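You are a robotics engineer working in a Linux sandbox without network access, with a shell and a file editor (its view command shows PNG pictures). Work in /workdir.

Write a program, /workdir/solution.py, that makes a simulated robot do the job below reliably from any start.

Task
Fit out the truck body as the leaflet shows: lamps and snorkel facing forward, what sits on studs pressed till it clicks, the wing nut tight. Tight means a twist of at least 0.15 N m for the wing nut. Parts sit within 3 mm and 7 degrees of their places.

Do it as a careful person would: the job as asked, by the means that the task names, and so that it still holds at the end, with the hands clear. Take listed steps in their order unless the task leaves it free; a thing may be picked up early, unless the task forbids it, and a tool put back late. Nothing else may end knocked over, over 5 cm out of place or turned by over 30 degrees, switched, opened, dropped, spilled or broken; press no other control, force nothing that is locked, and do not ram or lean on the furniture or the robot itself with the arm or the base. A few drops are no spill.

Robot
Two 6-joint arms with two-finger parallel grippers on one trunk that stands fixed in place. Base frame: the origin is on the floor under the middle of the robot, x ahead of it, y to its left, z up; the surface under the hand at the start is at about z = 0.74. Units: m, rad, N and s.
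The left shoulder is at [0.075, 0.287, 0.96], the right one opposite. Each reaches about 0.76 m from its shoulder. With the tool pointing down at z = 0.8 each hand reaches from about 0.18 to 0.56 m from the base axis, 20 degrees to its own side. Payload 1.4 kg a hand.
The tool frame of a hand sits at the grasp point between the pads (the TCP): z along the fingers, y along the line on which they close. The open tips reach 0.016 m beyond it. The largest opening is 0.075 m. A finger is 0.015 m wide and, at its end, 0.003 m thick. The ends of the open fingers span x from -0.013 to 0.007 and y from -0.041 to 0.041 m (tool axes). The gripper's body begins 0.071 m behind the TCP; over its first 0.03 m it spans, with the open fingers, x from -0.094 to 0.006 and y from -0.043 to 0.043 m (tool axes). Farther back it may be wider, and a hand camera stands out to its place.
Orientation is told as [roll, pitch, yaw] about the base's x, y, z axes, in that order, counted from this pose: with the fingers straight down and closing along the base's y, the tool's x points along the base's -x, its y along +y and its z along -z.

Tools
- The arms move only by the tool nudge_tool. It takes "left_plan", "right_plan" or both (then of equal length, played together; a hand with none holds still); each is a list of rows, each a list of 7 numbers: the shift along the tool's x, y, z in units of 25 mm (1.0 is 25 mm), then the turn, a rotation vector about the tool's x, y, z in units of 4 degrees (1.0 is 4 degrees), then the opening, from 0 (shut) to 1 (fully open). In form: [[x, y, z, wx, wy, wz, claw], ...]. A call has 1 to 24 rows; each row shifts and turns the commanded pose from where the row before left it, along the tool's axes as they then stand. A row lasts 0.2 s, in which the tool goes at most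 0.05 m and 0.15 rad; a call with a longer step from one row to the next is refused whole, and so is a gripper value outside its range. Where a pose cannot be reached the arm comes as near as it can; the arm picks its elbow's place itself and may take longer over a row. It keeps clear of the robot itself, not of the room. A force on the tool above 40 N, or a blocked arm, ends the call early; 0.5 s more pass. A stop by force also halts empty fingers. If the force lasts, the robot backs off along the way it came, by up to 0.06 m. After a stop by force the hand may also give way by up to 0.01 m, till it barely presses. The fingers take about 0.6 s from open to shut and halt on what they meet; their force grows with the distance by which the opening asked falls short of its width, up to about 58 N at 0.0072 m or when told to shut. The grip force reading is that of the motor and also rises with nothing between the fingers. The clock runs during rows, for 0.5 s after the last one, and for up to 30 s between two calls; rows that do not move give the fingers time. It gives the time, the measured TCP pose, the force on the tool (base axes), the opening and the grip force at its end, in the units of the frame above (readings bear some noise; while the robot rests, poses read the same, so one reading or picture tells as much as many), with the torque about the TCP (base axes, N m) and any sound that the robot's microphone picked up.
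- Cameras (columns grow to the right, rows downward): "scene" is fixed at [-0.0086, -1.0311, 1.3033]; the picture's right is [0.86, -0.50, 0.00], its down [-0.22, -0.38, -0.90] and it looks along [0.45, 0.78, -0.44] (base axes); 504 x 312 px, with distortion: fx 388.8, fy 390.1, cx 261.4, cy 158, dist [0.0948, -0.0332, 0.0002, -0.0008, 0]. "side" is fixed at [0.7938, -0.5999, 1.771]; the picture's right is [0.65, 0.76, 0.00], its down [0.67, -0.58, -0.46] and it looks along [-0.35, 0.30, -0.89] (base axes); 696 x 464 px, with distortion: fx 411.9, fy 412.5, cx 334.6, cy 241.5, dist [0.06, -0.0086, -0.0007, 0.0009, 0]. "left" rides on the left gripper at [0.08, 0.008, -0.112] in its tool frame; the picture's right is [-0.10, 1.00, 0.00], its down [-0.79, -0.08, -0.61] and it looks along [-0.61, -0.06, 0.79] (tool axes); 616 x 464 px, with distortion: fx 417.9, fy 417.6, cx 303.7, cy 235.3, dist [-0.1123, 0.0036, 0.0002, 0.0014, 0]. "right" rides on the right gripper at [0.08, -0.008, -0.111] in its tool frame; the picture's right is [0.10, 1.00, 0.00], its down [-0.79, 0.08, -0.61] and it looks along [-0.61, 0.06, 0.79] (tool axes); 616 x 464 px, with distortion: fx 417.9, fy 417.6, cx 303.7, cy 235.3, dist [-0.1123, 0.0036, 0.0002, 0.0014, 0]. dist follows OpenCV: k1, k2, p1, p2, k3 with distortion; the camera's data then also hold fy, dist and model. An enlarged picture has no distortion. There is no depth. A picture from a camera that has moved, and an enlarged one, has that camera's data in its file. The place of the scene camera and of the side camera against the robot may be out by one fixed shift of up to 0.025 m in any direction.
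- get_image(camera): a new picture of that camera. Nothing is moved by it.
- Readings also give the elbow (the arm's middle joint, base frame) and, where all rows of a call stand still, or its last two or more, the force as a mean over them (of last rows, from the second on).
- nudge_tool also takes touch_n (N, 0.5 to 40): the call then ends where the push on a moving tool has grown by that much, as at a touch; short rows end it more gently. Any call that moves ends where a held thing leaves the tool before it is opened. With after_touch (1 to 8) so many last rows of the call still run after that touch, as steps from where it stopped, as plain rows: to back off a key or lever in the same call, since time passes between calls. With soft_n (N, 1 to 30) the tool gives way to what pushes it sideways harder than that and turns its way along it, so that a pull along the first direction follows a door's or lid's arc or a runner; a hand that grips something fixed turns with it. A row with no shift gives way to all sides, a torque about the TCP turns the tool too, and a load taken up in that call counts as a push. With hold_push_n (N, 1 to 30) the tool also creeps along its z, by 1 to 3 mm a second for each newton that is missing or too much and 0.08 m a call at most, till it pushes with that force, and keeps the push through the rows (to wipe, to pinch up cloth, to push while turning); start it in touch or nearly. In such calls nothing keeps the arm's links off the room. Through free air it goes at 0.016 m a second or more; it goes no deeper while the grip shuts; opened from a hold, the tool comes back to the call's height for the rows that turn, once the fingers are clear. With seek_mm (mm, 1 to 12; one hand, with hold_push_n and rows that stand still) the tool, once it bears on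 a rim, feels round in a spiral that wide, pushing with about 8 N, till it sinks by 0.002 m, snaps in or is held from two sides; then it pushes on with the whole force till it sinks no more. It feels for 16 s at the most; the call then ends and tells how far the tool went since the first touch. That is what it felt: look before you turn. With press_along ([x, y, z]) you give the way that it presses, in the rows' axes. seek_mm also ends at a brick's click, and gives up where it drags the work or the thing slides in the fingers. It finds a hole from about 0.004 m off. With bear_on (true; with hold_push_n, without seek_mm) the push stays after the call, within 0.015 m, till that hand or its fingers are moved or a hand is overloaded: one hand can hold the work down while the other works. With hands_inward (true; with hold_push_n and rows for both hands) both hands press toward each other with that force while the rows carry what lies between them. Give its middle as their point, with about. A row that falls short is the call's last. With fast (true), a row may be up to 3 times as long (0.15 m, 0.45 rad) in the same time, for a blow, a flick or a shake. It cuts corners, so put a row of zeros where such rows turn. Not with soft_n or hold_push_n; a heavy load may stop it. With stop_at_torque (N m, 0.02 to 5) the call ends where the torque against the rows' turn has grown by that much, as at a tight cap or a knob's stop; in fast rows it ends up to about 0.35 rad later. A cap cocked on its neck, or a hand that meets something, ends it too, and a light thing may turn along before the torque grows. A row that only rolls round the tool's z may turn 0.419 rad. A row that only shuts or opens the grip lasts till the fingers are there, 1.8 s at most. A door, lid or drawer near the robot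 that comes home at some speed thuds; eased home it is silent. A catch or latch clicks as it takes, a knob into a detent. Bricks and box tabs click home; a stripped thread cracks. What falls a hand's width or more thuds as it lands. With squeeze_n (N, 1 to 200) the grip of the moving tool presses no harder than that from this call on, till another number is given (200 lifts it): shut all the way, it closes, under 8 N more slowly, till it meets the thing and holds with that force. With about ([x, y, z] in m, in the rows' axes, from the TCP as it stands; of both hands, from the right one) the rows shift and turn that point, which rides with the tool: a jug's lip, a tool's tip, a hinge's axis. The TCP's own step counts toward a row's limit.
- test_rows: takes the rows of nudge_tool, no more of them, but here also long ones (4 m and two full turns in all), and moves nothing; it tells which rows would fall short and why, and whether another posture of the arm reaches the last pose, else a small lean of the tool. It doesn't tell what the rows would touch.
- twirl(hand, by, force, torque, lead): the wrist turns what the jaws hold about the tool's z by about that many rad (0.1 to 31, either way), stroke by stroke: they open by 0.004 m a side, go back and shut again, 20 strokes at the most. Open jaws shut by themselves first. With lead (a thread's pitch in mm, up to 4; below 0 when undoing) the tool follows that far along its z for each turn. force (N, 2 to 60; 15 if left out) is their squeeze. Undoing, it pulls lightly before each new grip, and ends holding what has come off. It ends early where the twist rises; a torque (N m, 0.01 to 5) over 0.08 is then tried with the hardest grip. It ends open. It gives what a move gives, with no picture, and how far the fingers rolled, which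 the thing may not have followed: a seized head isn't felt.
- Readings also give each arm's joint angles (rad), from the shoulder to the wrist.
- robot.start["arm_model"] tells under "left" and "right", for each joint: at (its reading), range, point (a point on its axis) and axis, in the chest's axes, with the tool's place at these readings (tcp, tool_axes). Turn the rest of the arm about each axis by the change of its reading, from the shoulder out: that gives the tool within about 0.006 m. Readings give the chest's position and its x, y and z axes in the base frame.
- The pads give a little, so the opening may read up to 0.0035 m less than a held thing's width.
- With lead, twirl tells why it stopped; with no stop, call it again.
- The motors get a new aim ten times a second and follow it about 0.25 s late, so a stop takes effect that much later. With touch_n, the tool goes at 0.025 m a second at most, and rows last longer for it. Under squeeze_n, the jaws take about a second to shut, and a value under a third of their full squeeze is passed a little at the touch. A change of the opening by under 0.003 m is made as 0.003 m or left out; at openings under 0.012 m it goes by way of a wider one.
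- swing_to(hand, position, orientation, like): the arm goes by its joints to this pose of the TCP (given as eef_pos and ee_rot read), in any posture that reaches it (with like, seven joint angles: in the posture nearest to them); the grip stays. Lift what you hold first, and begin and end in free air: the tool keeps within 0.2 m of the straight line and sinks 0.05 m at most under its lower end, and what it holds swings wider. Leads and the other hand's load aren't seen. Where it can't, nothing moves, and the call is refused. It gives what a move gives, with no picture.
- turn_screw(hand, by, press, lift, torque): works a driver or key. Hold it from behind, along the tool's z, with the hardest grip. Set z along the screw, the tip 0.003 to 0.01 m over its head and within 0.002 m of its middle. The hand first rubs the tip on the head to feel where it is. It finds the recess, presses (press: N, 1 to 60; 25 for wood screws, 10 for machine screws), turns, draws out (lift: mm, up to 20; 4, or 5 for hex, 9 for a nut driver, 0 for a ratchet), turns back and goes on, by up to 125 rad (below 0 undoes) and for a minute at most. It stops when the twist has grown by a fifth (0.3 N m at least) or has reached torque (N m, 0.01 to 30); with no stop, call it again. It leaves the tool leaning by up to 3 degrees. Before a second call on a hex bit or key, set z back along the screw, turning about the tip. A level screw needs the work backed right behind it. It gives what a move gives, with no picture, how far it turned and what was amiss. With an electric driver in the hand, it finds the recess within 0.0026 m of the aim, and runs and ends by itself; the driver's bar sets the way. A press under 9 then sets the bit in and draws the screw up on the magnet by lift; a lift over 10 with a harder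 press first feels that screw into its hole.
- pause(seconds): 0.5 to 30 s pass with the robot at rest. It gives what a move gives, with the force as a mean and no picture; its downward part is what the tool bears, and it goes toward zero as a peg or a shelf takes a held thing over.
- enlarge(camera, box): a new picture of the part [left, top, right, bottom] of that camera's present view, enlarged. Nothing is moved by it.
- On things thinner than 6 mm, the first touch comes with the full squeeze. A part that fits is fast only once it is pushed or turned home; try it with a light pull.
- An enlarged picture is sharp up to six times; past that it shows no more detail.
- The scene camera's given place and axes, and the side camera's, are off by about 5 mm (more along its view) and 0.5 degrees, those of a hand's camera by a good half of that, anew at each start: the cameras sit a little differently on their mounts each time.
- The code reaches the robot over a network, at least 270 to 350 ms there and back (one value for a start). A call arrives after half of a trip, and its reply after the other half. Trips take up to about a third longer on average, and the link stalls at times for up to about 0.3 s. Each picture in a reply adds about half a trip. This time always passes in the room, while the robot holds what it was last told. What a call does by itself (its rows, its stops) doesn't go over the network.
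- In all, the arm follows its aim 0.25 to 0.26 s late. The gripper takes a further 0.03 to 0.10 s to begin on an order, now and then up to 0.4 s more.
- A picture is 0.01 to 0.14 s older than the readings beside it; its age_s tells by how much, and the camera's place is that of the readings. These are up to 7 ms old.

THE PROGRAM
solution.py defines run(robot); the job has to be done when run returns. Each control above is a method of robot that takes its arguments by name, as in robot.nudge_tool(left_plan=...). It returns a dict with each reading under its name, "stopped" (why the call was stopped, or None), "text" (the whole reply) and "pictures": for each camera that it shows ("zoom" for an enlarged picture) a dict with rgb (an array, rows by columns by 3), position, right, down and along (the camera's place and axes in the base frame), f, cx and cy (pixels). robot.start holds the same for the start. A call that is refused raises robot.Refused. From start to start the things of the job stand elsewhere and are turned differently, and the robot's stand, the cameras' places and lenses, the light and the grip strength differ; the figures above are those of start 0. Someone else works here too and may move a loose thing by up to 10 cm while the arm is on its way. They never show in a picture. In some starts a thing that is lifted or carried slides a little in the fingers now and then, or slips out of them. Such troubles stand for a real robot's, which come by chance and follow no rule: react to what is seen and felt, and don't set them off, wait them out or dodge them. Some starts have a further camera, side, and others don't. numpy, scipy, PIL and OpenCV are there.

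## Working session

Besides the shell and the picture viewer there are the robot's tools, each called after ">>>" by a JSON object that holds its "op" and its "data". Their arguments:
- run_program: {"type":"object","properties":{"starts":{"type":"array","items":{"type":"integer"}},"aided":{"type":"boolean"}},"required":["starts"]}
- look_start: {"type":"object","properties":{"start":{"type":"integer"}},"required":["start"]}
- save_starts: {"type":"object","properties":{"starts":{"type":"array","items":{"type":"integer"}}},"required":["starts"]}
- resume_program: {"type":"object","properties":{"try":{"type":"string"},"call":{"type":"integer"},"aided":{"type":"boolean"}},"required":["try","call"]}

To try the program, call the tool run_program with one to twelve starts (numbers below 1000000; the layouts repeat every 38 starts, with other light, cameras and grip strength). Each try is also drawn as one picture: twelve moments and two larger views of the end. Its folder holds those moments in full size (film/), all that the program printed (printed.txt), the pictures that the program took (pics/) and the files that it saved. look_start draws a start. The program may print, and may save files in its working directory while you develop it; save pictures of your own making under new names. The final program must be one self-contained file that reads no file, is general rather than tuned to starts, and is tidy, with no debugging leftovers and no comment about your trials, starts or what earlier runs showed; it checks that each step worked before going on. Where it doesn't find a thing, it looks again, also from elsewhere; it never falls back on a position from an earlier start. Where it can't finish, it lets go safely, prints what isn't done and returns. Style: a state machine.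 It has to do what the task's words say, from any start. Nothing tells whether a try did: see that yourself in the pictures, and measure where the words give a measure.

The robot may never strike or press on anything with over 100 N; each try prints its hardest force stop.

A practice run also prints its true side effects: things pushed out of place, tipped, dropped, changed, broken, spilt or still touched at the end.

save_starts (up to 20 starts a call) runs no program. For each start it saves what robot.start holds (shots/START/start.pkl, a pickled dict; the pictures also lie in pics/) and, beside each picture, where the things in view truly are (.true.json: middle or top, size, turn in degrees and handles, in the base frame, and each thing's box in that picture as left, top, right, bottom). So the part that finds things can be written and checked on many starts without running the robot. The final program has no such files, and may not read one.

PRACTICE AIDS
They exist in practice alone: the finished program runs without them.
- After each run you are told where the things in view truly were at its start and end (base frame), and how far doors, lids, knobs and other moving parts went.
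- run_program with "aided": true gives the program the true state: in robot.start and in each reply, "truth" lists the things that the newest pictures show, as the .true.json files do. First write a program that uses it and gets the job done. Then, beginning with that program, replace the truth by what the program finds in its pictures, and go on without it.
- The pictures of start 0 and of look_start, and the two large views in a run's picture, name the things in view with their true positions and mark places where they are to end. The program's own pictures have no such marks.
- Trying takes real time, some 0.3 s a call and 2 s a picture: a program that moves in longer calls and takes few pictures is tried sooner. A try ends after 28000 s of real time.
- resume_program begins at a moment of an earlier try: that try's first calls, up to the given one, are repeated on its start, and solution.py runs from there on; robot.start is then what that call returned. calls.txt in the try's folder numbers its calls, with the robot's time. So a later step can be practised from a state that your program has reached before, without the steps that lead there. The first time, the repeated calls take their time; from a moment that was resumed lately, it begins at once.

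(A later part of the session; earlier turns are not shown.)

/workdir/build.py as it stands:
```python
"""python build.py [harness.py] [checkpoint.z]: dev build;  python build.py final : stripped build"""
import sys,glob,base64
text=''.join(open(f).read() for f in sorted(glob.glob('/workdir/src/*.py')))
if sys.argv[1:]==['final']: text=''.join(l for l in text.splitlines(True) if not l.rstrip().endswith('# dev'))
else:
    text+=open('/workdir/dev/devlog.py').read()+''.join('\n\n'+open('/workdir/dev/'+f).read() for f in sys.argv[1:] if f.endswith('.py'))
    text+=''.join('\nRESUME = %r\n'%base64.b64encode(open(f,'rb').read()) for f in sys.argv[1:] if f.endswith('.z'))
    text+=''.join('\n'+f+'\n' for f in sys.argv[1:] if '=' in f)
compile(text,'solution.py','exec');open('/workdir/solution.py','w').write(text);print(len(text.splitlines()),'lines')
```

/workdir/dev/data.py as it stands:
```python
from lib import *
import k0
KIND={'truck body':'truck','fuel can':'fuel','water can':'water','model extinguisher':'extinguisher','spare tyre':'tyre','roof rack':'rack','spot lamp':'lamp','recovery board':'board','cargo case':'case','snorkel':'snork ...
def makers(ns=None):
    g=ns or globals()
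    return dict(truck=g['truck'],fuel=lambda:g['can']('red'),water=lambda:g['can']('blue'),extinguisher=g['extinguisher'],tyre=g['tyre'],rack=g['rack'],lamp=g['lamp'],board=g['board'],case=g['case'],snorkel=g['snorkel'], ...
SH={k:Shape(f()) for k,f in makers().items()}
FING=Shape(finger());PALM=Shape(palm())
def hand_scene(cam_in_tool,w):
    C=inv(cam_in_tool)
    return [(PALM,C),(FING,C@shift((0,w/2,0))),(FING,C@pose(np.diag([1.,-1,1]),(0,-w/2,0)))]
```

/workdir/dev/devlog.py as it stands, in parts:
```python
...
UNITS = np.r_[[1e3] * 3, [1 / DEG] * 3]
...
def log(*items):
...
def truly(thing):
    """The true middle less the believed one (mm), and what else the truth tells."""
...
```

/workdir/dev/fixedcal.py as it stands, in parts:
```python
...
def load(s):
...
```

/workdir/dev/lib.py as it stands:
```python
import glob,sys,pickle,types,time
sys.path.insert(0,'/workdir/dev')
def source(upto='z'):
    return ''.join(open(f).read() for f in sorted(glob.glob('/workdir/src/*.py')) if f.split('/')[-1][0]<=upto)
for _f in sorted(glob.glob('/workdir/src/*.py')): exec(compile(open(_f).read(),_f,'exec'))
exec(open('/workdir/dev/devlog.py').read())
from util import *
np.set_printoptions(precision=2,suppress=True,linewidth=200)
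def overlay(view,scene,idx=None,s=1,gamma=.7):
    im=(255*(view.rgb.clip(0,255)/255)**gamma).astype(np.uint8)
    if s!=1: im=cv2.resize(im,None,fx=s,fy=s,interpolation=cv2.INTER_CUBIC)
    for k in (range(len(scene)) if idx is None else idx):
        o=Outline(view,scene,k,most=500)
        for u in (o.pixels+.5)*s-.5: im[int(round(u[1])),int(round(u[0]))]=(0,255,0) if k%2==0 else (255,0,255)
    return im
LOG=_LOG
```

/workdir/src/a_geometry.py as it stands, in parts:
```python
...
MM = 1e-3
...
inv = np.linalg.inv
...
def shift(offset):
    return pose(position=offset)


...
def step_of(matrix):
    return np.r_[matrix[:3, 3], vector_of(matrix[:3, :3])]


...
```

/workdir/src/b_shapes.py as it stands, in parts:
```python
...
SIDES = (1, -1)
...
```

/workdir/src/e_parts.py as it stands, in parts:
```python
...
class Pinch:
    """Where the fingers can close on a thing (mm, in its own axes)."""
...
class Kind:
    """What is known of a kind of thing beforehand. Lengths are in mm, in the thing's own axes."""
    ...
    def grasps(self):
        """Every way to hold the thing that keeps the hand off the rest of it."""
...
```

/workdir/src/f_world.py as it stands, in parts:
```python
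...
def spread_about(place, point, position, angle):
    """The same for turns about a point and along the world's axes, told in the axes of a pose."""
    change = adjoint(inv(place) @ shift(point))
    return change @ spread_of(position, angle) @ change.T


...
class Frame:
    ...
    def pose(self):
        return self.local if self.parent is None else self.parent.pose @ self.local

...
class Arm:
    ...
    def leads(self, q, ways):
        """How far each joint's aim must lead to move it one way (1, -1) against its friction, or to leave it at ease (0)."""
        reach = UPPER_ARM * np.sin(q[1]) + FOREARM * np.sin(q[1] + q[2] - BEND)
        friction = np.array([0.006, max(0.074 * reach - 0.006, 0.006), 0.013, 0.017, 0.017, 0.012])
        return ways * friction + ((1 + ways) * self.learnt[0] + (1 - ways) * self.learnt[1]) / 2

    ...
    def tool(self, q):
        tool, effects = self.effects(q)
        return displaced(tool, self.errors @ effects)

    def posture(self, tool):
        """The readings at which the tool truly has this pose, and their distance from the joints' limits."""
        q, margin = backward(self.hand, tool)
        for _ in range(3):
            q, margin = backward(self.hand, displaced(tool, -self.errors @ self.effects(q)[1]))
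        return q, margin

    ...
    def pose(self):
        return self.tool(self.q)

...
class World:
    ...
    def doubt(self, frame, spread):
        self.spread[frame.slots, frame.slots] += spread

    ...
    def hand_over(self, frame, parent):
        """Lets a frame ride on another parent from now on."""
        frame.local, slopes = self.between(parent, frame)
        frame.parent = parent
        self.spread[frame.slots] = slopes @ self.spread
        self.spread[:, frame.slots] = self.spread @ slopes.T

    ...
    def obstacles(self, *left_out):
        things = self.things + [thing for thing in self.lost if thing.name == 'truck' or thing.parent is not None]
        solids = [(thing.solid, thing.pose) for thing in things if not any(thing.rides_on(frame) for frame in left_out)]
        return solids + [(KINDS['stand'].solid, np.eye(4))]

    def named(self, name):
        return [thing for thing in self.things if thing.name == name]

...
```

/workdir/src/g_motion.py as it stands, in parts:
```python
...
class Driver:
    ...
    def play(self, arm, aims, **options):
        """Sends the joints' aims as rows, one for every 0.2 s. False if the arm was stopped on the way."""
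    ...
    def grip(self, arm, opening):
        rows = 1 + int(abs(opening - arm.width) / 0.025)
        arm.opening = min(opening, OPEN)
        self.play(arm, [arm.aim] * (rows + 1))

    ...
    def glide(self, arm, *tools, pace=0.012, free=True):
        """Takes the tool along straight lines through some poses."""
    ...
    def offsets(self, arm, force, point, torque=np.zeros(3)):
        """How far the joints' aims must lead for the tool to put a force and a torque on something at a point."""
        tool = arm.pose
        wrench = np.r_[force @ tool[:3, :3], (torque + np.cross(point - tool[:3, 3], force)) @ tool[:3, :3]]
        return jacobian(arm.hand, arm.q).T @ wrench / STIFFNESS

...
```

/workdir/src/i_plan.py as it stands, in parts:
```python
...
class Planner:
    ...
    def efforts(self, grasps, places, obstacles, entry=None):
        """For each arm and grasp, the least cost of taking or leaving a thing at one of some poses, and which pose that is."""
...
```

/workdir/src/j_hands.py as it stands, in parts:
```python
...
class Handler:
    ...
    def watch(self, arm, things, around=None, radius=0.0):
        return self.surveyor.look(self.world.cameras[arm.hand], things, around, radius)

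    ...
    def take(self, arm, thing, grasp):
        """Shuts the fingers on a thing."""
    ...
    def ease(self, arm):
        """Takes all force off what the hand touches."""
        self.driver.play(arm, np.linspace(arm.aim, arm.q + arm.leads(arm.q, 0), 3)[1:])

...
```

```bash
cd /workdir; cat src/a_geometry.py; sed -n 1,213p src/b_shapes.py
```

```text
"""Fits out a model truck body as its leaflet shows, with two arms that are guided by their hand cameras."""
import collections
import dataclasses
import functools
import itertools

import cv2
import numpy as np
from scipy import ndimage
from scipy.linalg import block_diag
from scipy.sparse.csgraph import dijkstra
from scipy.spatial import ConvexHull
from scipy.spatial.distance import cdist
from scipy.spatial.transform import Rotation

MM = 1e-3
DEG = np.pi / 180
TABLE_Z = 0.74
X, Y, Z = np.eye(3)
inv = np.linalg.inv
norm = np.linalg.norm


# ---------------------------------------------------------------- poses

def rot_x(a):
    c, s = np.cos(a), np.sin(a)
    return np.array([[1, 0, 0], [0, c, -s], [0, s, c]])


def rot_y(a):
    c, s = np.cos(a), np.sin(a)
    return np.array([[c, 0, s], [0, 1, 0], [-s, 0, c]])


def rot_z(a):
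    c, s = np.cos(a), np.sin(a)
    return np.array([[c, -s, 0], [s, c, 0], [0, 0, 1]])


def rot_of(vector):
    return cv2.Rodrigues(np.array(vector, float))[0]


def vector_of(rotation):
    return Rotation.from_matrix(rotation).as_rotvec()


def pose(rotation=np.eye(3), position=(0, 0, 0)):
    matrix = np.eye(4)
    matrix[:3, :3], matrix[:3, 3] = rotation, position
    return matrix


def shift(offset):
    return pose(position=offset)


def pose_of(step):
    """The pose of a six-vector: a shift and a rotation vector."""
    return pose(rot_of(step[3:]), step[:3])


def step_of(matrix):
    return np.r_[matrix[:3, 3], vector_of(matrix[:3, :3])]


def carry(matrix, points):
    return np.asarray(points) @ matrix[:3, :3].T + matrix[:3, 3]


def unit(vector):
    return vector / (norm(vector, axis=-1, keepdims=True) + 1e-12)


def skew(v):
    return np.array([[0, -v[2], v[1]], [v[2], 0, -v[0]], [-v[1], v[0], 0]])


def adjoint(matrix):
    """Takes a small step in the axes of a pose to the same step in the axes of its parent."""
    rotation = matrix[:3, :3]
    return np.block([[rotation, skew(matrix[:3, 3]) @ rotation], [np.zeros((3, 3)), rotation]])


def gap(a, b):
    """Distance and angle between two poses."""
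    step = step_of(inv(a) @ b)
    return norm(step[:3]), norm(step[3:])


# ---------------------------------------------------------------- convex solids (corner points in mm)

def box(xs, ys, zs):
    return np.array(list(itertools.product(xs, ys, zs)), float)


def rounded(corners, radius):
    """A body with eight corners whose edges are rounded off."""
    outward = np.sign(corners - corners.mean(0))
    arcs = unit(box((0, 1), (0, 1), (0, 1))[1:])
    return (corners[:, None] + radius * outward[:, None] * (arcs - 1)).reshape(-1, 3)


def prism(outline, axis, ends):
    return np.array([np.insert(np.array(point, float), axis, end) for point in outline for end in ends])


def lathe(profile, axis=2, at=(0, 0, 0), sides=24):
    """A body of revolution from (radius, height) pairs."""
    angles = (np.arange(sides) + 0.5) * 2 * np.pi / sides
    grow = 2 / (1 + np.cos(np.pi / sides))
    rings = [prism(grow * radius * np.c_[np.cos(angles), np.sin(angles)], axis, (height,)) for radius, height in profile]
    return np.vstack(rings) + at


def disc(radius, ends, axis=2, at=(0, 0, 0), sides=24):
    return lathe([(radius, end) for end in ends], axis, at, sides)


def rod(start, end, radius):
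    start, end = np.array(start, float), np.array(end, float)
    along = unit(end - start)
    across = unit(np.cross(along, (0.8, 0.59, 0.1)))
    return disc(radius, (0, norm(end - start)), sides=10) @ np.array([across, np.cross(along, across), along]) + start


def hoop(half, top, foot, bend, radius, axis, at):
    """The rods of an upright hoop that spans the given axis."""
    side = [(half, foot)] + [(half - bend + bend * np.cos(a), top - bend + bend * np.sin(a))
                             for a in np.linspace(0, np.pi / 2, 4)]
    path = [np.eye(3)[axis] * u + Z * v + at for u, v in side + [(-u, v) for u, v in side[::-1]]]
    return [rod(a, b, radius) for a, b in zip(path, path[1:])]


class Hull:
    """A convex solid: its planes and its edges."""

    def __init__(self, corners):
        self.corners = corners * MM
        hull = ConvexHull(self.corners)
        self.planes = np.unique(hull.equations.round(7), axis=0)
        self.middle = (self.corners.min(0) + self.corners.max(0)) / 2
        self.radius = norm(self.corners - self.middle, axis=1).max()
        normals = hull.equations[:, :3]
        edges = [(*np.delete(hull.simplices[face], k), face, other)
                 for face, others in enumerate(hull.neighbors) for k, other in enumerate(others)
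                 if other > face and normals[face] @ normals[other] < 0.9999]
        edges = np.array(edges)
        self.ends, self.sides = edges[:, :2], normals[edges[:, 2:]]


class Shape:
    """A thing's look: convex pieces, each (corners, paint, edges). Edges is 'all', 'outline' or 'none'."""

    def __init__(self, pieces):
        self.hulls = [Hull(piece[0]) for piece in pieces]
        self.paints = [piece[1] for piece in pieces]
        self.middles = np.array([hull.middle for hull in self.hulls])
        self.radii = np.array([hull.radius for hull in self.hulls])
        self.corners = np.vstack([hull.corners for hull in self.hulls])
        self.middle = (self.corners.min(0) + self.corners.max(0)) / 2
        self.radius = norm(self.corners - self.middle, axis=1).max()
        first = np.cumsum([0] + [len(hull.corners) for hull in self.hulls])
        shown = [k for k, piece in enumerate(pieces) if piece[2] != 'none'] or [0]
        self.ends = np.vstack([self.hulls[k].ends + first[k] for k in shown])
        self.sides = np.vstack([self.hulls[k].sides for k in shown])
        self.piece = np.concatenate([np.full(len(self.hulls[k].ends), k) for k in shown])
        creased = np.array([piece[2] == 'all' for piece in pieces])[self.piece]
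        self.crease = creased & ((self.sides[:, 0] * self.sides[:, 1]).sum(1) < 0.75)

    def cast(self, eye, rays):
        """For unit rays from one point: distance, piece and face normal of the first hit."""
        depth, piece, normal = np.full(len(rays), np.inf), np.full(len(rays), -1), np.zeros((len(rays), 3))
        offsets = self.middles - eye
        along = offsets @ rays.T
        near = ((offsets ** 2).sum(1)[:, None] - along ** 2 < self.radii[:, None] ** 2) & (along > -self.radii[:, None])
        for k in np.flatnonzero(near.any(1)):
            which, planes = np.flatnonzero(near[k]), self.hulls[k].planes
            slope = rays[which] @ planes[:, :3].T + 1e-12
            reach = -(planes[:, :3] @ eye + planes[:, 3]) / slope
            entries = np.where(slope < 0, reach, -np.inf)
            face = entries.argmax(1)
            entry = entries[np.arange(len(which)), face]
            hit = (entry > 0) & (entry < np.where(slope > 0, reach, np.inf).min(1)) & (entry < depth[which])
            depth[which[hit]], piece[which[hit]], normal[which[hit]] = entry[hit], k, planes[face[hit], :3]
        return depth, piece, normal


# ---------------------------------------------------------------- the things (mm; x forward, z up, origin under the middle)

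SIDES = (1, -1)


def stud(x, y, z, square=False):
    half, shank, top, tip = 2.2, 5.6, 6.1, 1.6
    if square:
        corners = np.vstack([box((-half, half), (-half, half), (0, shank)), box((-tip, tip), (-tip, tip), (top,))])
    else:
        corners = lathe([(half, 0), (half, shank), (tip, top)], sides=12)
    return corners + (x, y, z), 'steel', 'outline'


def pane(corners, thickness, paint='glass'):
    return np.vstack([corners, np.array(corners) - thickness]), paint, 'outline'


def truck_cab():
    back, front, half, belt = -84.0, 79.0, 93.5, 83.8
    roof_back, roof_front, roof_half, roof = -78.0, 42.3, 80.8, 148.1
    cab = np.vstack([box((back, front), (-half, half), (belt - 5,)), box((roof_back, roof_front), (-roof_half, roof_half), (roof,))])
    pieces = [(rounded(cab, 3.9), 'tan', 'outline')]
    for low, high, inward in (((72.0, 82.1, 93.9), (46.3, 72.2, 140.0), X), ((-82.0, 67.0, 104.4), (-79.2, 59.9, 138.0), -X)):
        pieces.append(pane([np.multiply(corner, (1, side, 1)) for corner in (low, high) for side in SIDES], inward))
    low_y, low_z, high_y, high_z = 91.4, 94.4, 82.1, 139.1
    for (a, b), (c, d) in (((-73.5, -21.7), (-69.2, -21.8)), ((-13.2, 62.7), (-13.3, 36.9))):
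        for side in SIDES:
            pieces.append(pane(np.vstack([box((a, b), (side * low_y,), (low_z,)), box((c, d), (side * high_y,), (high_z,))]), side * Y))
    for x, y in ((23.5, 47.9), (-60.6, 58.0)):
        pieces += [stud(x, side * y, roof) for side in SIDES]
    return pieces


def truck_front():
    half, nose, hood, bumper = 95.1, 205.2, 85.8, 34.5
    pieces = [(rounded(box((-82, nose), (-half, half), (58, hood)), 1.6), 'tan', 'outline'),
              (rounded(box((192, nose), (-half, half), (14.1, 80)), 5), 'tan', 'outline'),
              (box((-94, 82), (-half, half), (4, 60)), 'tan', 'none'),
              (box((-215, 195), (-62, 62), (0, 58)), 'black', 'none'),
              (rounded(box((200, 242.7), (-89.9, 89.9), (20.4, bumper)), 3.4), 'bumper', 'outline'),
              (box((nose - 1, 207.3), (-49.6, 49.7), (53.0, 78.3)), 'grille', 'outline'),
              stud(96.4, -79.9, hood, True)]
    stud_x = 226.9
    for side in SIDES:
        pieces += [(disc(10.7, (nose - 1, 207.8), 0, (0, side * 67.9, 66.8)), 'steel', 'outline'),
                   stud(stud_x, side * 61.9, bumper), stud(stud_x, side * 14.0, bumper)]
        pieces += [(box((x - 6.4, x + 6.9), (side * 94, side * 96.4), (71.7, 74.9)), 'black', 'outline') for x in (-64.7, -2.7)]
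        for x in (138.5, -151.2):
            arch = [(x + way * u, side * 94.3, v) for way in SIDES for u, v in ((56.1, 10), (38.9, 51.3), (33.2, 56.0))]
            pieces += [(rod(arch[a], arch[b], 2.3), 'black', 'outline') for a, b in ((0, 1), (2, 5), (3, 4))]
            pieces += [(prism([(x + way * 58, 10), (x + way * 40, 58), (x + way * 68, 58), (x + way * 68, 10)], 1,
                              (side * 90, side * half)), 'tan', 'none') for way in SIDES]
    return pieces


def truck_bed():
    half, tail, front, floor, top, wall = 94.9, -231.3, -83.7, 62.3, 86.3, 4.9
    pieces = [(box((tail + 2, front), (2 - half, half - 2), (floor - 4, floor)), 'slate', 'none'),
              (rounded(box((tail, tail + wall), (-half, half), (11.9, top)), 1.7), 'tan', 'outline'),
              (box((front - 2.0, front + 2), (-half + 2, half - 2), (58, top - 2)), 'tan', 'none'),
              (box((front - 2.3, front), (wall - half, half - wall), (floor, floor + 1)), 'tan', 'outline'),
              (box((tail + 3, tail + wall + 1 / 10), (wall - half, half - wall), (floor, floor + 1)), 'tan', 'outline'),
              (rounded(box((-242.8, -225), (-87.4, 87.4), (18.2, 31.2)), 1.5), 'bumper', 'outline')]
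    for side in SIDES:
        pieces += [(rounded(box((tail, front), (side * (half - wall), side * half), (58, top)), 1.3), 'tan', 'outline'),
                   (box((tail + wall, front), (side * (half - wall - 1 / 10), side * (half - 3)), (floor, floor + 1)), 'tan', 'outline'),
                   (box((-232.0, tail + 1), (side * 76.1, side * 89.9), (56.3, 77.9)), 'red', 'outline'),
                   stud(-112.7, -50.0 + side * 14.0, floor)]
    post = (-156.6, 38.1, 0)
    pieces += [(disc(2.8, (floor, 92), at=post, sides=12), 'iron', 'outline'), (disc(2.8, (92, 104.3), at=post, sides=12), 'steel', 'outline')]
    x, y, deep, wide, rim, pitch, thick = -197.3, -52.0, 8.7, 17.7, 76.0, 11.0, 2.6
    far = pitch + deep + thick
    pieces += [(box((x + a, x + b), (y - wide - thick, y + wide + thick), (floor, rim)), 'black', 'all')
               for a, b in ((-far, thick - far), (deep - pitch, pitch - deep), (far - thick, far))]
    pieces += [(box((x - far, x + far), (y + side * wide, y + side * (wide + thick)), (floor, rim)), 'black', 'all') for side in SIDES]
    holder, lip = (-157.4, -51.9, 0), 76.1
    return pieces + [(disc(10.4, (floor, lip), at=holder), 'black', 'all'), (disc(8.2, (lip - 1, lip + 1 / 20), at=holder), 'shade', 'outline')]


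def truck():
    return truck_cab() + truck_front() + truck_bed()


def slab(length, width, low, high):
    return box((-length / 2, length / 2), (-width / 2, width / 2), (low, high))


def rack():
    deck, under, middle, rear, foot = 11.3, 8.2, -10.5, -52.8, 13.5
    pieces = [(slab(135.9, 156.7, under, deck), 'black', 'outline')]
    for side in SIDES:
        pieces += [(slab(foot, foot, 0, under) + (x, side * y, 0), 'black', 'outline') for x, y in ((rear, 58), (rear + 843 / 10, 48))]
        pieces += [(disc(2.7, (-1 / 20, 1), at=(x, side * y, 0), sides=12), 'shade', 'outline') for x, y in ((rear, 58), (rear + 843 / 10, 48))]  # dev
        pieces += [(corners, 'black', 'outline') for corners in hoop(51.2, 29.3, deck, 9.5, 2.6, 0, (-12.1, side * 76.8, 0))]
        pieces += [stud(59.4, side * y, deck, True) for y in (19.0, 56.9)]
        pieces += [stud(middle + way * 29.0, side * 46.9, deck) for way in SIDES] + [stud(-10.4 + side * 16.0, 0, deck)]
    return pieces


def lamp():
    middle, rim = (0, 0, 18.6), 9.9
    return [(slab(13.4, 13.4, 0, 9.5), 'black', 'outline'),
            (lathe([(4.8, -7.0), (7.5, -4), (9.2, -1), (rim, 2), (rim, 7.0)], 0, middle, 32), 'black', 'outline'),
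            (disc(9.0, (6, 7.3), 0, middle, 32), 'yellow', 'outline')]


def board():
    top = 7.6
    return [(slab(99.6, 27.8, 0, top), 'orange', 'all')] + \
           [(disc(2.8, (top - -0.0, top + 1 / 20), at=(side * 29.0, 0, 0), sides=12), 'hole', 'outline') for side in SIDES]


def pallet():
    width, deck = 83.7, 3.6
    return [(slab(71.5, width, 0, deck), 'wood', 'outline')] + [(slab(7.6, width, deck, 11.5) + (side * 16.0, 0, 0), 'wood', 'all') for side in SIDES]


def latches(spacing, reach, low, high):
    return [(slab(6, 1, low, high) + (way * spacing, side * (reach - 1 / 2), 0), 'steel', 'outline') for way in SIDES for side in SIDES]


def case():
    return [(rounded(slab(56.3, 34.4, 0, 28.2), 1.2), 'green', 'outline')] + latches(14.0, 18.4, 15.6, 24.2)


def snorkel():
    back, front, low, top, half = -5.5, 9.3, 56.7, 70.1, 5.2
    head = prism([(back, low), (front, low), (front, top), (-0.7, top), (back, 65.5)], 1, (-half, half))
    return [(slab(19.3, 17.4, 0, 10.4), 'black', 'outline'), (disc(5.6, (9, 58), sides=16), 'black', 'outline'),
            (head, 'black', 'outline'), (box((7, front + 4 / 5), (-5, 5), (58, 69)), 'grille', 'none')]


def winch():
    plate, inner, outer = 8.1, 11.0, 22.8
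    return [(slab(21.9, 45.7, 0, plate), 'grey', 'all'), (disc(8.4, (-inner, inner), 1, (0, 0, 17.4)), 'steel', 'outline')] + \
           [(rounded(slab(19.7, outer - inner, plate - 1, 26.6) + (0, side * (inner + outer) / 2, 0), 2.8), 'red', 'outline')
            for side in SIDES]


def bull_bar():
    half, rung = 61.7, 40.5
    return [(corners, 'steel', 'outline') for corners in hoop(half, 72.1, 9, 16.3, 4.0, 1, (0, 0, 0))] + \
           [(rod((0, -half, rung), (0, half, rung), 2.3), 'steel', 'outline')] + \
           [(slab(22.0, 14.0, 0, 10.1) + (0, side * half, 0), 'steel', 'all') for side in SIDES]


def can(paint):
    body = np.vstack([slab(15.4, 33.3, 0, 37.1), slab(13.8, 26.2, 30, 40.9)])
    return [(body, paint, 'outline'), (disc(3.8, (41.5, 44.8), sides=16), 'black', 'outline'), (slab(2, 26, 40, 45), paint, 'none')]


def cooler():
    seam = 28.2
    return [(rounded(slab(34.1, 50.1, 0, seam + 1), 0.5), 'teal', 'outline'), (rounded(slab(34.8, 50.9, seam, 36.3), 2.0), 'white', 'outline')]


def extinguisher():
    radius = 6.7
    return [(lathe([(radius, 0), (radius, 33.4), (5.7, 36.9), (2.2, 39.8)]), 'red', 'outline'),
            (disc(radius + 1 / 10, (16.4, 29.0)), 'white', 'outline'), (disc(2.4, (39, 44), sides=12), 'steel', 'none'),
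            (disc(3.9, (43.8, 46.1), sides=16), 'black', 'outline')]


def ring(inner, outer, ends, count=12):
    """The sectors of a thick-walled tube."""
    angles = np.linspace(0, 2 * np.pi / count, 3)
    outline = np.vstack([outer * np.c_[np.cos(angles), np.sin(angles)], inner * np.c_[np.cos(angles), np.sin(angles)][::2]])
    return [prism(outline, 2, ends) @ rot_z(k * angles[-1]) for k in range(count)]


def tyre():
    top, tread, rim, hub, web = 32.7, 46.6, 25.5, 8.0, 5
    return [(corners, 'black', 'outline') for corners in ring(rim, tread, (0, top), 16)] + \
           [(corners, 'white', 'outline') for corners in ring(23.3, rim, (web, top), 16)] + \
           [(disc(rim, (0, web)), 'white', 'none'), (disc(hub, (web, top)), 'white', 'outline'),
            (disc(3.2, (top, top + 1 / 5), sides=16), 'hub', 'outline')]


def wing_nut():
    wing = [(5, 1.7), (15.2, 7.8), (15.9, 12.1), (15.6, 17.1), (13.4, 18.7), (9.1, 17.7), (5, 10.9)]
    thick = 1.8
    return [(lathe([(6.5, 0), (6.9, 0.3), (6.8, 10.4), (6.5, 10.6)]), 'brass', 'outline')] + \
           [(prism([(side * u, v) for u, v in wing], 0, (-thick, thick)), 'brass', 'outline') for side in SIDES]


def leaflet():
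    return [(prism([(0, 0), (2, 0), (151, 259), (149, 260)], 1, (-212, 212)), 'white', 'outline'),
            (prism([(6, 0), (180, 0), (130, 215)], 1, (-190, 190)), 'white', 'none')]


def finger():
    """The finger on the tool's +y side, when shut."""
    base, knee, tip, front = -59.9, -8.1, 16.1, 5.6
    back_knee, back_tip = -25.0, -6.1
    ribs = [((front, 2.8, tip - 1), (back_tip, 2.2, tip)), ((front, 6.4, knee), (back_knee, 5.0, knee)),
            ((front, 15.9, -32.2), (-38.8, 8.0, -30.6)), ((front, 26.6, base), (-64.0, 17.3, base))]
    pieces = [(np.array([(x, y * outer, z) for x, y, z in lower + upper for outer in (0, 1)]), 'finger', 'outline')
              for lower, upper in zip(ribs, ribs[1:])]
    return pieces + [(box((-94, front), (0, 21), (-71.0, base)), 'finger', 'none')]


def palm():
    return [(box((-80, -8), (-48, 48), (-92, -78)), 'finger', 'none'), (box((-80, 5), (-45, 45), (-80, -68)), 'finger', 'none'),
            (disc(29, (-200, -90), at=(-44, 0, 0), sides=12), 'finger', 'none')]


def stand():
    """The robot's own table, mast and shoulders."""
    return [(box((-90, 165), (-437, 437), (700, 865)), 'black', 'none'), (disc(45, (860, 1500), at=(-10, 0, 0), sides=8), 'black', 'none')] + \
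           [(disc(55, (860, 1010), at=(65, side * 300, 0), sides=8), 'black', 'none') for side in SIDES]
```

View /workdir/start0/pics/000_side.png

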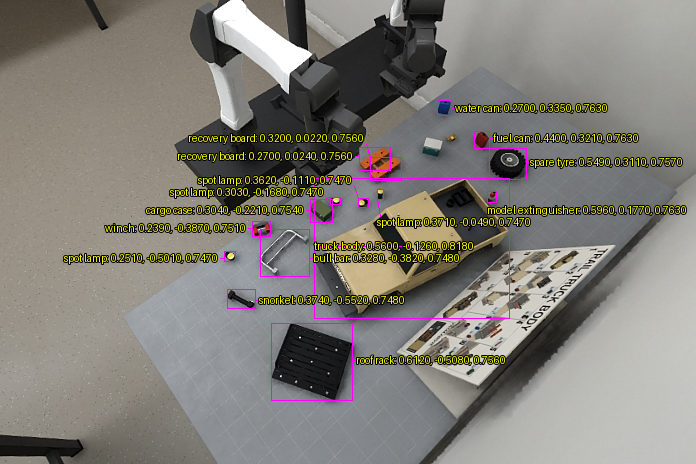

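```bash
cd /workdir; rm -f tmp/a.png; python layouts.py | cut -c1-220; cat dev/reach.py | head -50; cat dev/lay.py | head -30; python - <<'E'
import json
t=json.load(open('/workdir/shots/0/pics/000_side.true.json'))
print(list(t.keys())); print(t['things'][:3]); print([x['name'] for x in t['things']])
E
```

```text
truck body 38 [   0.411   -0.247    0.818 -104.       0.       0.486    0.19     0.156] [6.70e-01 6.90e-02 8.18e-01 9.80e+01 0.00e+00 4.86e-01 1.90e-01 1.56e-01] [np.float64(0.0)]
fuel can 38 [ 2.19e-01 -1.17e-01  7.63e-01 -1.70e+02  0.00e+00  1.60e-02  3.40e-02
  4.60e-02] [6.59e-01 4.92e-01 7.63e-01 1.76e+02 0.00e+00 1.60e-02 3.40e-02 4.60e-02] [np.float64(0.0)]
water can 38 [ 1.81e-01 -1.61e-01  7.63e-01 -1.68e+02  0.00e+00  1.60e-02  3.40e-02
  4.60e-02] [6.67e-01 4.53e-01 7.63e-01 1.80e+02 0.00e+00 1.60e-02 3.40e-02 4.60e-02] [np.float64(0.0)]
model extinguisher 38 [ 2.15e-01 -3.29e-01  7.63e-01 -1.55e+02  0.00e+00  1.40e-02  1.40e-02
  4.70e-02] [6.66e-01 4.46e-01 7.63e-01 1.66e+02 0.00e+00 1.40e-02 1.40e-02 4.70e-02] [np.float64(0.0)]
spare tyre 38 [ 2.67e-01  1.50e-01  7.57e-01 -1.79e+02  0.00e+00  9.40e-02  9.40e-02
  3.40e-02] [7.72e-01 4.42e-01 7.57e-01 1.75e+02 0.00e+00 9.40e-02 9.40e-02 3.40e-02] [np.float64(0.0)]
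roof rack 38 [ 4.70e-01 -6.46e-01  7.56e-01 -1.75e+02  0.00e+00  1.37e-01  1.60e-01
  3.20e-02] [ 7.67e-01 -3.24e-01  7.56e-01  1.79e+02  0.00e+00  1.37e-01  1.60e-01
  3.20e-02] [np.float64(0.0)]
spot lamp 152 [ 1.93e-01 -6.96e-01  7.47e-01 -1.79e+02  9.00e+01  1.40e-02  2.00e-02
  2.90e-02] [7.20e-01 2.80e-01 7.47e-01 1.80e+02 9.00e+01 1.40e-02 2.00e-02 2.90e-02] [np.float64(90.0)]
recovery board 76 [ 2.07e-01 -1.09e-01  7.56e-01 -1.23e+02  0.00e+00  1.00e-01  2.80e-02
  8.00e-03] [ 4.54e-01  2.67e-01  7.56e-01 -5.80e+01  0.00e+00  1.00e-01  2.80e-02
  8.00e-03] [np.float64(0.0)]
cargo case 38 [ 2.24e-01 -4.69e-01  7.54e-01 -1.79e+02  0.00e+00  5.70e-02  3.50e-02
  2.80e-02] [4.26e-01 2.05e-01 7.54e-01 1.75e+02 0.00e+00 5.70e-02 3.50e-02 2.80e-02] [np.float64(0.0)]
snorkel 38 [ 2.40e-01 -7.27e-01  7.47e-01 -1.77e+02  9.30e+01  2.00e-02  1.80e-02
  7.10e-02] [ 7.66e-01 -9.50e-02  7.48e-01  1.74e+02  9.40e+01  2.00e-02  1.80e-02
  7.10e-02] [np.float64(93.0), np.float64(94.0)]
winch 38 [ 2.08e-01 -7.27e-01  7.51e-01 -1.71e+02  9.30e+01  2.20e-02  4.60e-02
  2.70e-02] [ 6.17e-01 -3.00e-02  7.51e-01  1.63e+02  9.30e+01  2.20e-02  4.60e-02
  2.70e-02] [np.float64(93.0)]
bull bar 38 [ 2.03e-01 -6.68e-01  7.48e-01 -1.79e+02  0.00e+00  2.20e-02  1.38e-01
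  7.60e-02] [ 5.75e-01 -3.38e-01  7.78e-01  1.78e+02  9.60e+01  2.20e-02  1.38e-01
  7.60e-02] [np.float64(0.0), np.float64(96.0)]
from data import *
sys.path.insert(0,'/workdir')
from layouts import truth
def seatpose(j): 
    k,par,p=JOB[j];T=shift(np.array(p)*MM)
    return shift(np.array(JOB[0][2])*MM)@T if par=='rack' else T
FREE=[]
for j,(k,par,p) in enumerate(JOB):
    K=KINDS[k];G,W,C=K.grasps;obs=[(KINDS['truck'].solid,np.eye(4))]+[(KINDS[JOB[i][0]].solid,seatpose(i)) for i in range(j)]
    T=(seatpose(j)@K.twins[:,None]@G).reshape(-1,4,4);w=np.tile(W,K.folds)
    c=clearance(np.array([placed(t,hand_balls(x+.005)) for t,x in zip(T,w)]),obs,0)
    tilt=np.degrees(np.arccos(-T[:,2,2].clip(-1,1)));ok=(c>.0006)&(tilt<61)
    FREE.append((T[ok],tilt[ok],w[ok]))
def mintilt(TT,j,m=.1):
    T,tilt,w=FREE[j];best=99
    for h in HANDS:
        A=TT@T;B=A.copy();B[:,2,3]+=KINDS[JOB[j][0]].entry*MM+.015
        ok=(backward(h,A)[1]>m)&(backward(h,B)[1]>m)
        if ok.any(): best=min(best,tilt[ok].min())
    return best
if __name__=='__main__':
  print([len(f[0]) for f in FREE]);print(' '*22+' '.join(f'{k[:4]:>4}' for k,_,_ in JOB))
  rows=[]
  for i in range(38):
    t=[t for t in truth(i) if t['name']=='truck body'][0];TT=pose(rot_z(t['yaw']*DEG),(*t['centre'][:2],.74))
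    rows.append((t['centre'][0],f"{i:2d} {t['centre'][0]:.2f} {t['centre'][1]:5.2f} {t['yaw']:5.0f}  "+' '.join(f'{mintilt(TT,j):4.0f}'.replace('99',' -') for j in range(17))))
  print('\n'.join(r for _,r in sorted(rows)))
from lib import *
sys.path.insert(0,'/workdir')
from layouts import truth
NM={'truck body':'truck','fuel can':'fuel can','water can':'water can','model extinguisher':'extinguisher','spare tyre':'tyre','roof rack':'rack','spot lamp':'lamp','recovery board':'board','cargo case':'case','snorkel':'snorkel','winch':'winch','bull bar':'bull bar'}
SZ={'truck':(486,190),'fuel can':(16,34),'water can':(16,34),'extinguisher':(14,14),'tyre':(85,85),'rack':(136,156),'lamp':(28,20),'board':(100,28),'case':(56,35),'snorkel':(20,70),'winch':(27,46),'bull bar':(75,138)}
ims=[]
for i in range(38):
    im=np.full((150,230,3),255,np.uint8);P=lambda p:(int(115-p[1]*140),int(140-p[0]*140))
    for h in HANDS: cv2.circle(im,P(SHOULDERS[h]),int(.55*140),(200,200,255),1)
    for t in truth(i):
        n=NM[t['name']];c=box((-.5,.5),(-.5,.5),(0,))[[0,1,3,2]]*(*SZ[n],0)*MM@rot_z(t['yaw']*DEG).T+t['centre']
        cv2.polylines(im,[np.array([P(p) for p in c])],True,{'truck':(150,100,0),'board':(255,120,0),'lamp':(200,180,0),'rack':(0,0,0)}.get(n,(0,120,0)),1)
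        if n=='truck': print(i,np.round(t['centre'][:2],2),round(t['yaw']),end='; ');cv2.circle(im,P(c[2:].mean(0)),3,(255,0,0),-1)
    ims.append(im)
sheet(ims,'/workdir/tmp/a.png',8)
['time_s', 'things']
[{'name': 'truck body', 'centre': [0.56, -0.126, 0.818], 'size': [0.486, 0.19, 0.156], 'yaw': -104.0, 'tilt': 0, 'foot_top_z': [0.74, 0.896], 'box': [314, 178, 509, 318]}, {'name': 'fuel can', 'centre': [0.44, 0.321, 0.763], 'size': [0.016, 0.034, 0.046], 'yaw': -100.0, 'tilt': 0, 'foot_top_z': [0.74, 0.786], 'box': [474, 131, 489, 148]}, {'name': 'water can', 'centre': [0.27, 0.335, 0.763], 'size': [0.016, 0.034, 0.046], 'yaw': -54.0, 'tilt': 0, 'foot_top_z': [0.74, 0.786], 'box': [437, 100, 451, 115]}]
['truck body', 'fuel can', 'water can', 'model extinguisher', 'spare tyre', 'roof rack', 'spot lamp', 'spot lamp', 'spot lamp', 'spot lamp', 'recovery board', 'recovery board', 'cargo case', 'snorkel', 'winch', 'bull bar']
```

View /workdir/tmp/a.png

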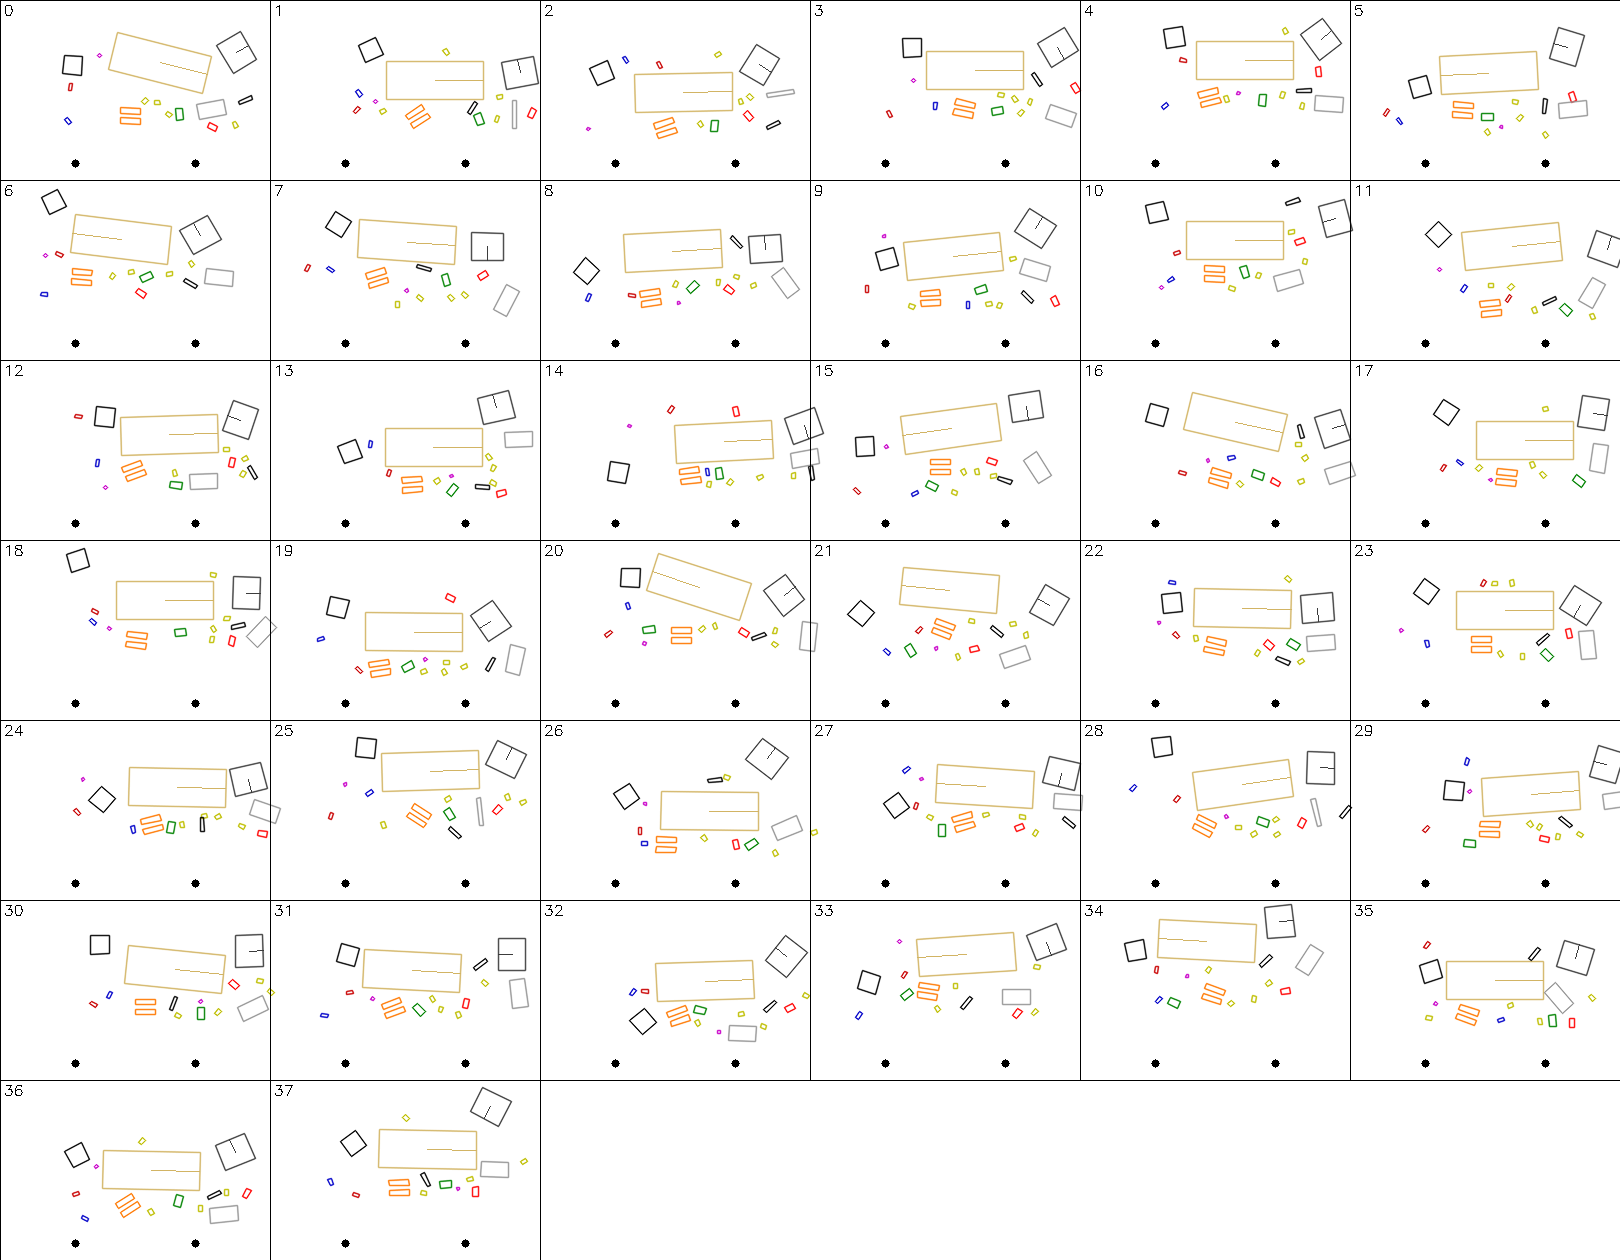

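```bash
cd /workdir; ls runs/043_start2/j*.z runs/043_start19/j*.z runs/043_start36/j*.z; cat dev/g.sh; cat dev/ed.py
cat > dev/h_drag.py <<'E'
def hook(job):
    world, hands, driver = job.world, job.hands, job.driver
    truck = world.named('truck')[0]
    kind = Kind(None, [Pinch((-105, side * 92.4, 80), Y, 5, (14, 11, 8)) for side in SIDES]); kind.solid = truck.solid
    costs = job.planner.efforts(kind.grasps, truck.pose[None], world.obstacles(truck))[0] + kind.grasps.costs
    a, g = np.unravel_index(costs.argmin(), costs.shape)
    arm, grasp = job.planner.arms[a], kind.grasps[g]
    log('drag', arm.hand, costs.min(), grasp.tool[:3, 3] / MM, truly(truck))
    hands.take(arm, truck, grasp)
    world.hand_over(truck, None); arm.held = None
    local = inv(truck.pose) @ arm.pose
    start = truck.pose
    for way, count in ((X, 5), (-X, 5), (Y, 3), (-Y, 3)):
        for k in range(count):
            before = arm.pose
            start = shift(0.015 * way) @ start
            q = arm.posture(start @ local)[0]
            aim = q + arm.leads(q, np.sign(q - arm.q)) + driver.offsets(arm, 6 * way, truck.pose[:3, 3] + 0.0 * Z)
            driver.play(arm, np.linspace(arm.aim, aim, 5 if k else 8)[1:])
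            truck.local = shift((arm.pose - before)[:3, 3] * (1, 1, 0)) @ truck.pose
            world.doubt(truck, spread_about(truck.pose, arm.pose[:3, 3], (2, 2, 0.3), (0.3, 0.3, 2)))
            seen = hands.watch(arm, [truck])
            log('step', way, seen.get(truck), 'truck off', step_of(inv(start) @ truck.pose) * UNITS, 'hand off', step_of(inv(start) @ arm.pose @ inv(local)) * UNITS, 'F', arm.force, arm.moment, 'w', arm.width / MM, truly(truck))
    hands.ease(arm)
    driver.grip(arm, 0.02)
    driver.glide(arm, arm.pose @ shift(-0.04 * Z), free=False)
    log(truly(truck))
    raise SystemExit
E
python build.py h_drag.py $(ls runs/043_start2/j*_0.z | head -1)
```

```text
runs/043_start19/j0073_0.z
runs/043_start19/j0112_1.z
runs/043_start19/j0146_2.z
runs/043_start19/j0171_2.z
runs/043_start19/j0209_3.z
runs/043_start19/j0211_3.z
runs/043_start19/j0212_3.z
runs/043_start19/j0213_3.z
runs/043_start19/j0214_3.z
runs/043_start2/j0085_0.z
runs/043_start2/j0128_1.z
runs/043_start2/j0159_2.z
runs/043_start2/j0198_3.z
runs/043_start2/j0226_3.z
runs/043_start2/j0257_4.z
runs/043_start36/j0164_0.z
#!/bin/bash
# g.sh run [pattern]: the main events of a run
grep -nE "${2:-TROUBLE|PLAN|TAKE|FIT|ENTERED|LEFT|POKE|PUT|!!|keep|press|Error}" /workdir/runs/$1*/log.txt | sed 's/^.*log.txt://; s/; the commanded.*//' | cut -c1-${3:-175}
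def sub(f,a,b,n=1):
    import glob
    f=glob.glob('/workdir/src/'+f+'*')[0] if len(f)==1 else f
    s=open(f).read(); assert s.count(a)>=1,(f,a); open(f,'w').write(s.replace(a,b) if n==0 else s.replace(a,b,n))
2692 lines
```

>>> {"op": "resume_program", "data": {"try": "043_start2", "call": 85, "aided": true}}

```text
start 2: the program ran to its end; ended at 348 s after 47 calls; force stops 0; side effects: none; picture: runs/044_start2/film.png
truly, at the start (base frame, m): truck body middle [0.411, -0.044, 0.818], turned -89.0 degrees; fuel can middle [0.55, 0.079, 0.763], turned -67.0 degrees; water can middle [0.576, 0.246, 0.763], turned 121.0 degrees; model extinguisher middle [0.23, 0.434, 0.763], turned -117.0 degrees; spare tyre middle [0.509, 0.364, 0.757], turned 22.0 degrees; roof rack middle [0.55, -0.423, 0.756], turned -121.0 degrees; spot lamp middle [0.39, -0.375, 0.747], turned -137.0 degrees; spot lamp middle [0.253, -0.127, 0.747], turned 36.0 degrees; spot lamp middle [0.367, -0.329, 0.747], turned 18.0 degrees; spot lamp middle [0.602, -0.217, 0.747], turned 121.0 degrees; recovery board middle [0.21, 0.04, 0.756], turned -72.0 degrees; recovery board middle [0.258, 0.056, 0.756], turned -72.0 degrees; cargo case middle [0.245, -0.198, 0.754], turned -2.0 degrees; snorkel middle [0.25, -0.491, 0.748], turned 116.0 degrees; winch middle [0.295, -0.367, 0.751], turned 128.0 degrees; bull bar middle [0.408, -0.527, 0.778], turned 9.0 degrees
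truly, at the end (base frame, m): truck body middle [0.424, -0.044, 0.818], turned -88.0 degrees; fuel can middle [0.571, 0.087, 0.763], turned -49.0 degrees; water can middle [0.576, 0.246, 0.763], turned 121.0 degrees; model extinguisher middle [0.23, 0.434, 0.763], turned -117.0 degrees; spare tyre middle [0.509, 0.364, 0.757], turned 22.0 degrees; roof rack middle [0.55, -0.423, 0.756], turned -121.0 degrees; spot lamp middle [0.39, -0.375, 0.747], turned -137.0 degrees; spot lamp middle [0.253, -0.127, 0.747], turned 36.0 degrees; spot lamp middle [0.367, -0.329, 0.747], turned 18.0 degrees; spot lamp middle [0.602, -0.217, 0.747], turned 121.0 degrees; recovery board middle [0.21, 0.04, 0.756], turned -72.0 degrees; recovery board middle [0.258, 0.056, 0.756], turned -72.0 degrees; cargo case middle [0.245, -0.198, 0.754], turned -2.0 degrees; snorkel middle [0.25, -0.491, 0.748], turned 116.0 degrees; winch middle [0.295, -0.367, 0.751], turned 128.0 degrees; bull bar middle [0.408, -0.527, 0.778], turned 9.0 degrees
t 347.8 cpu 15 pics 17 fitted 0 failures 0
```

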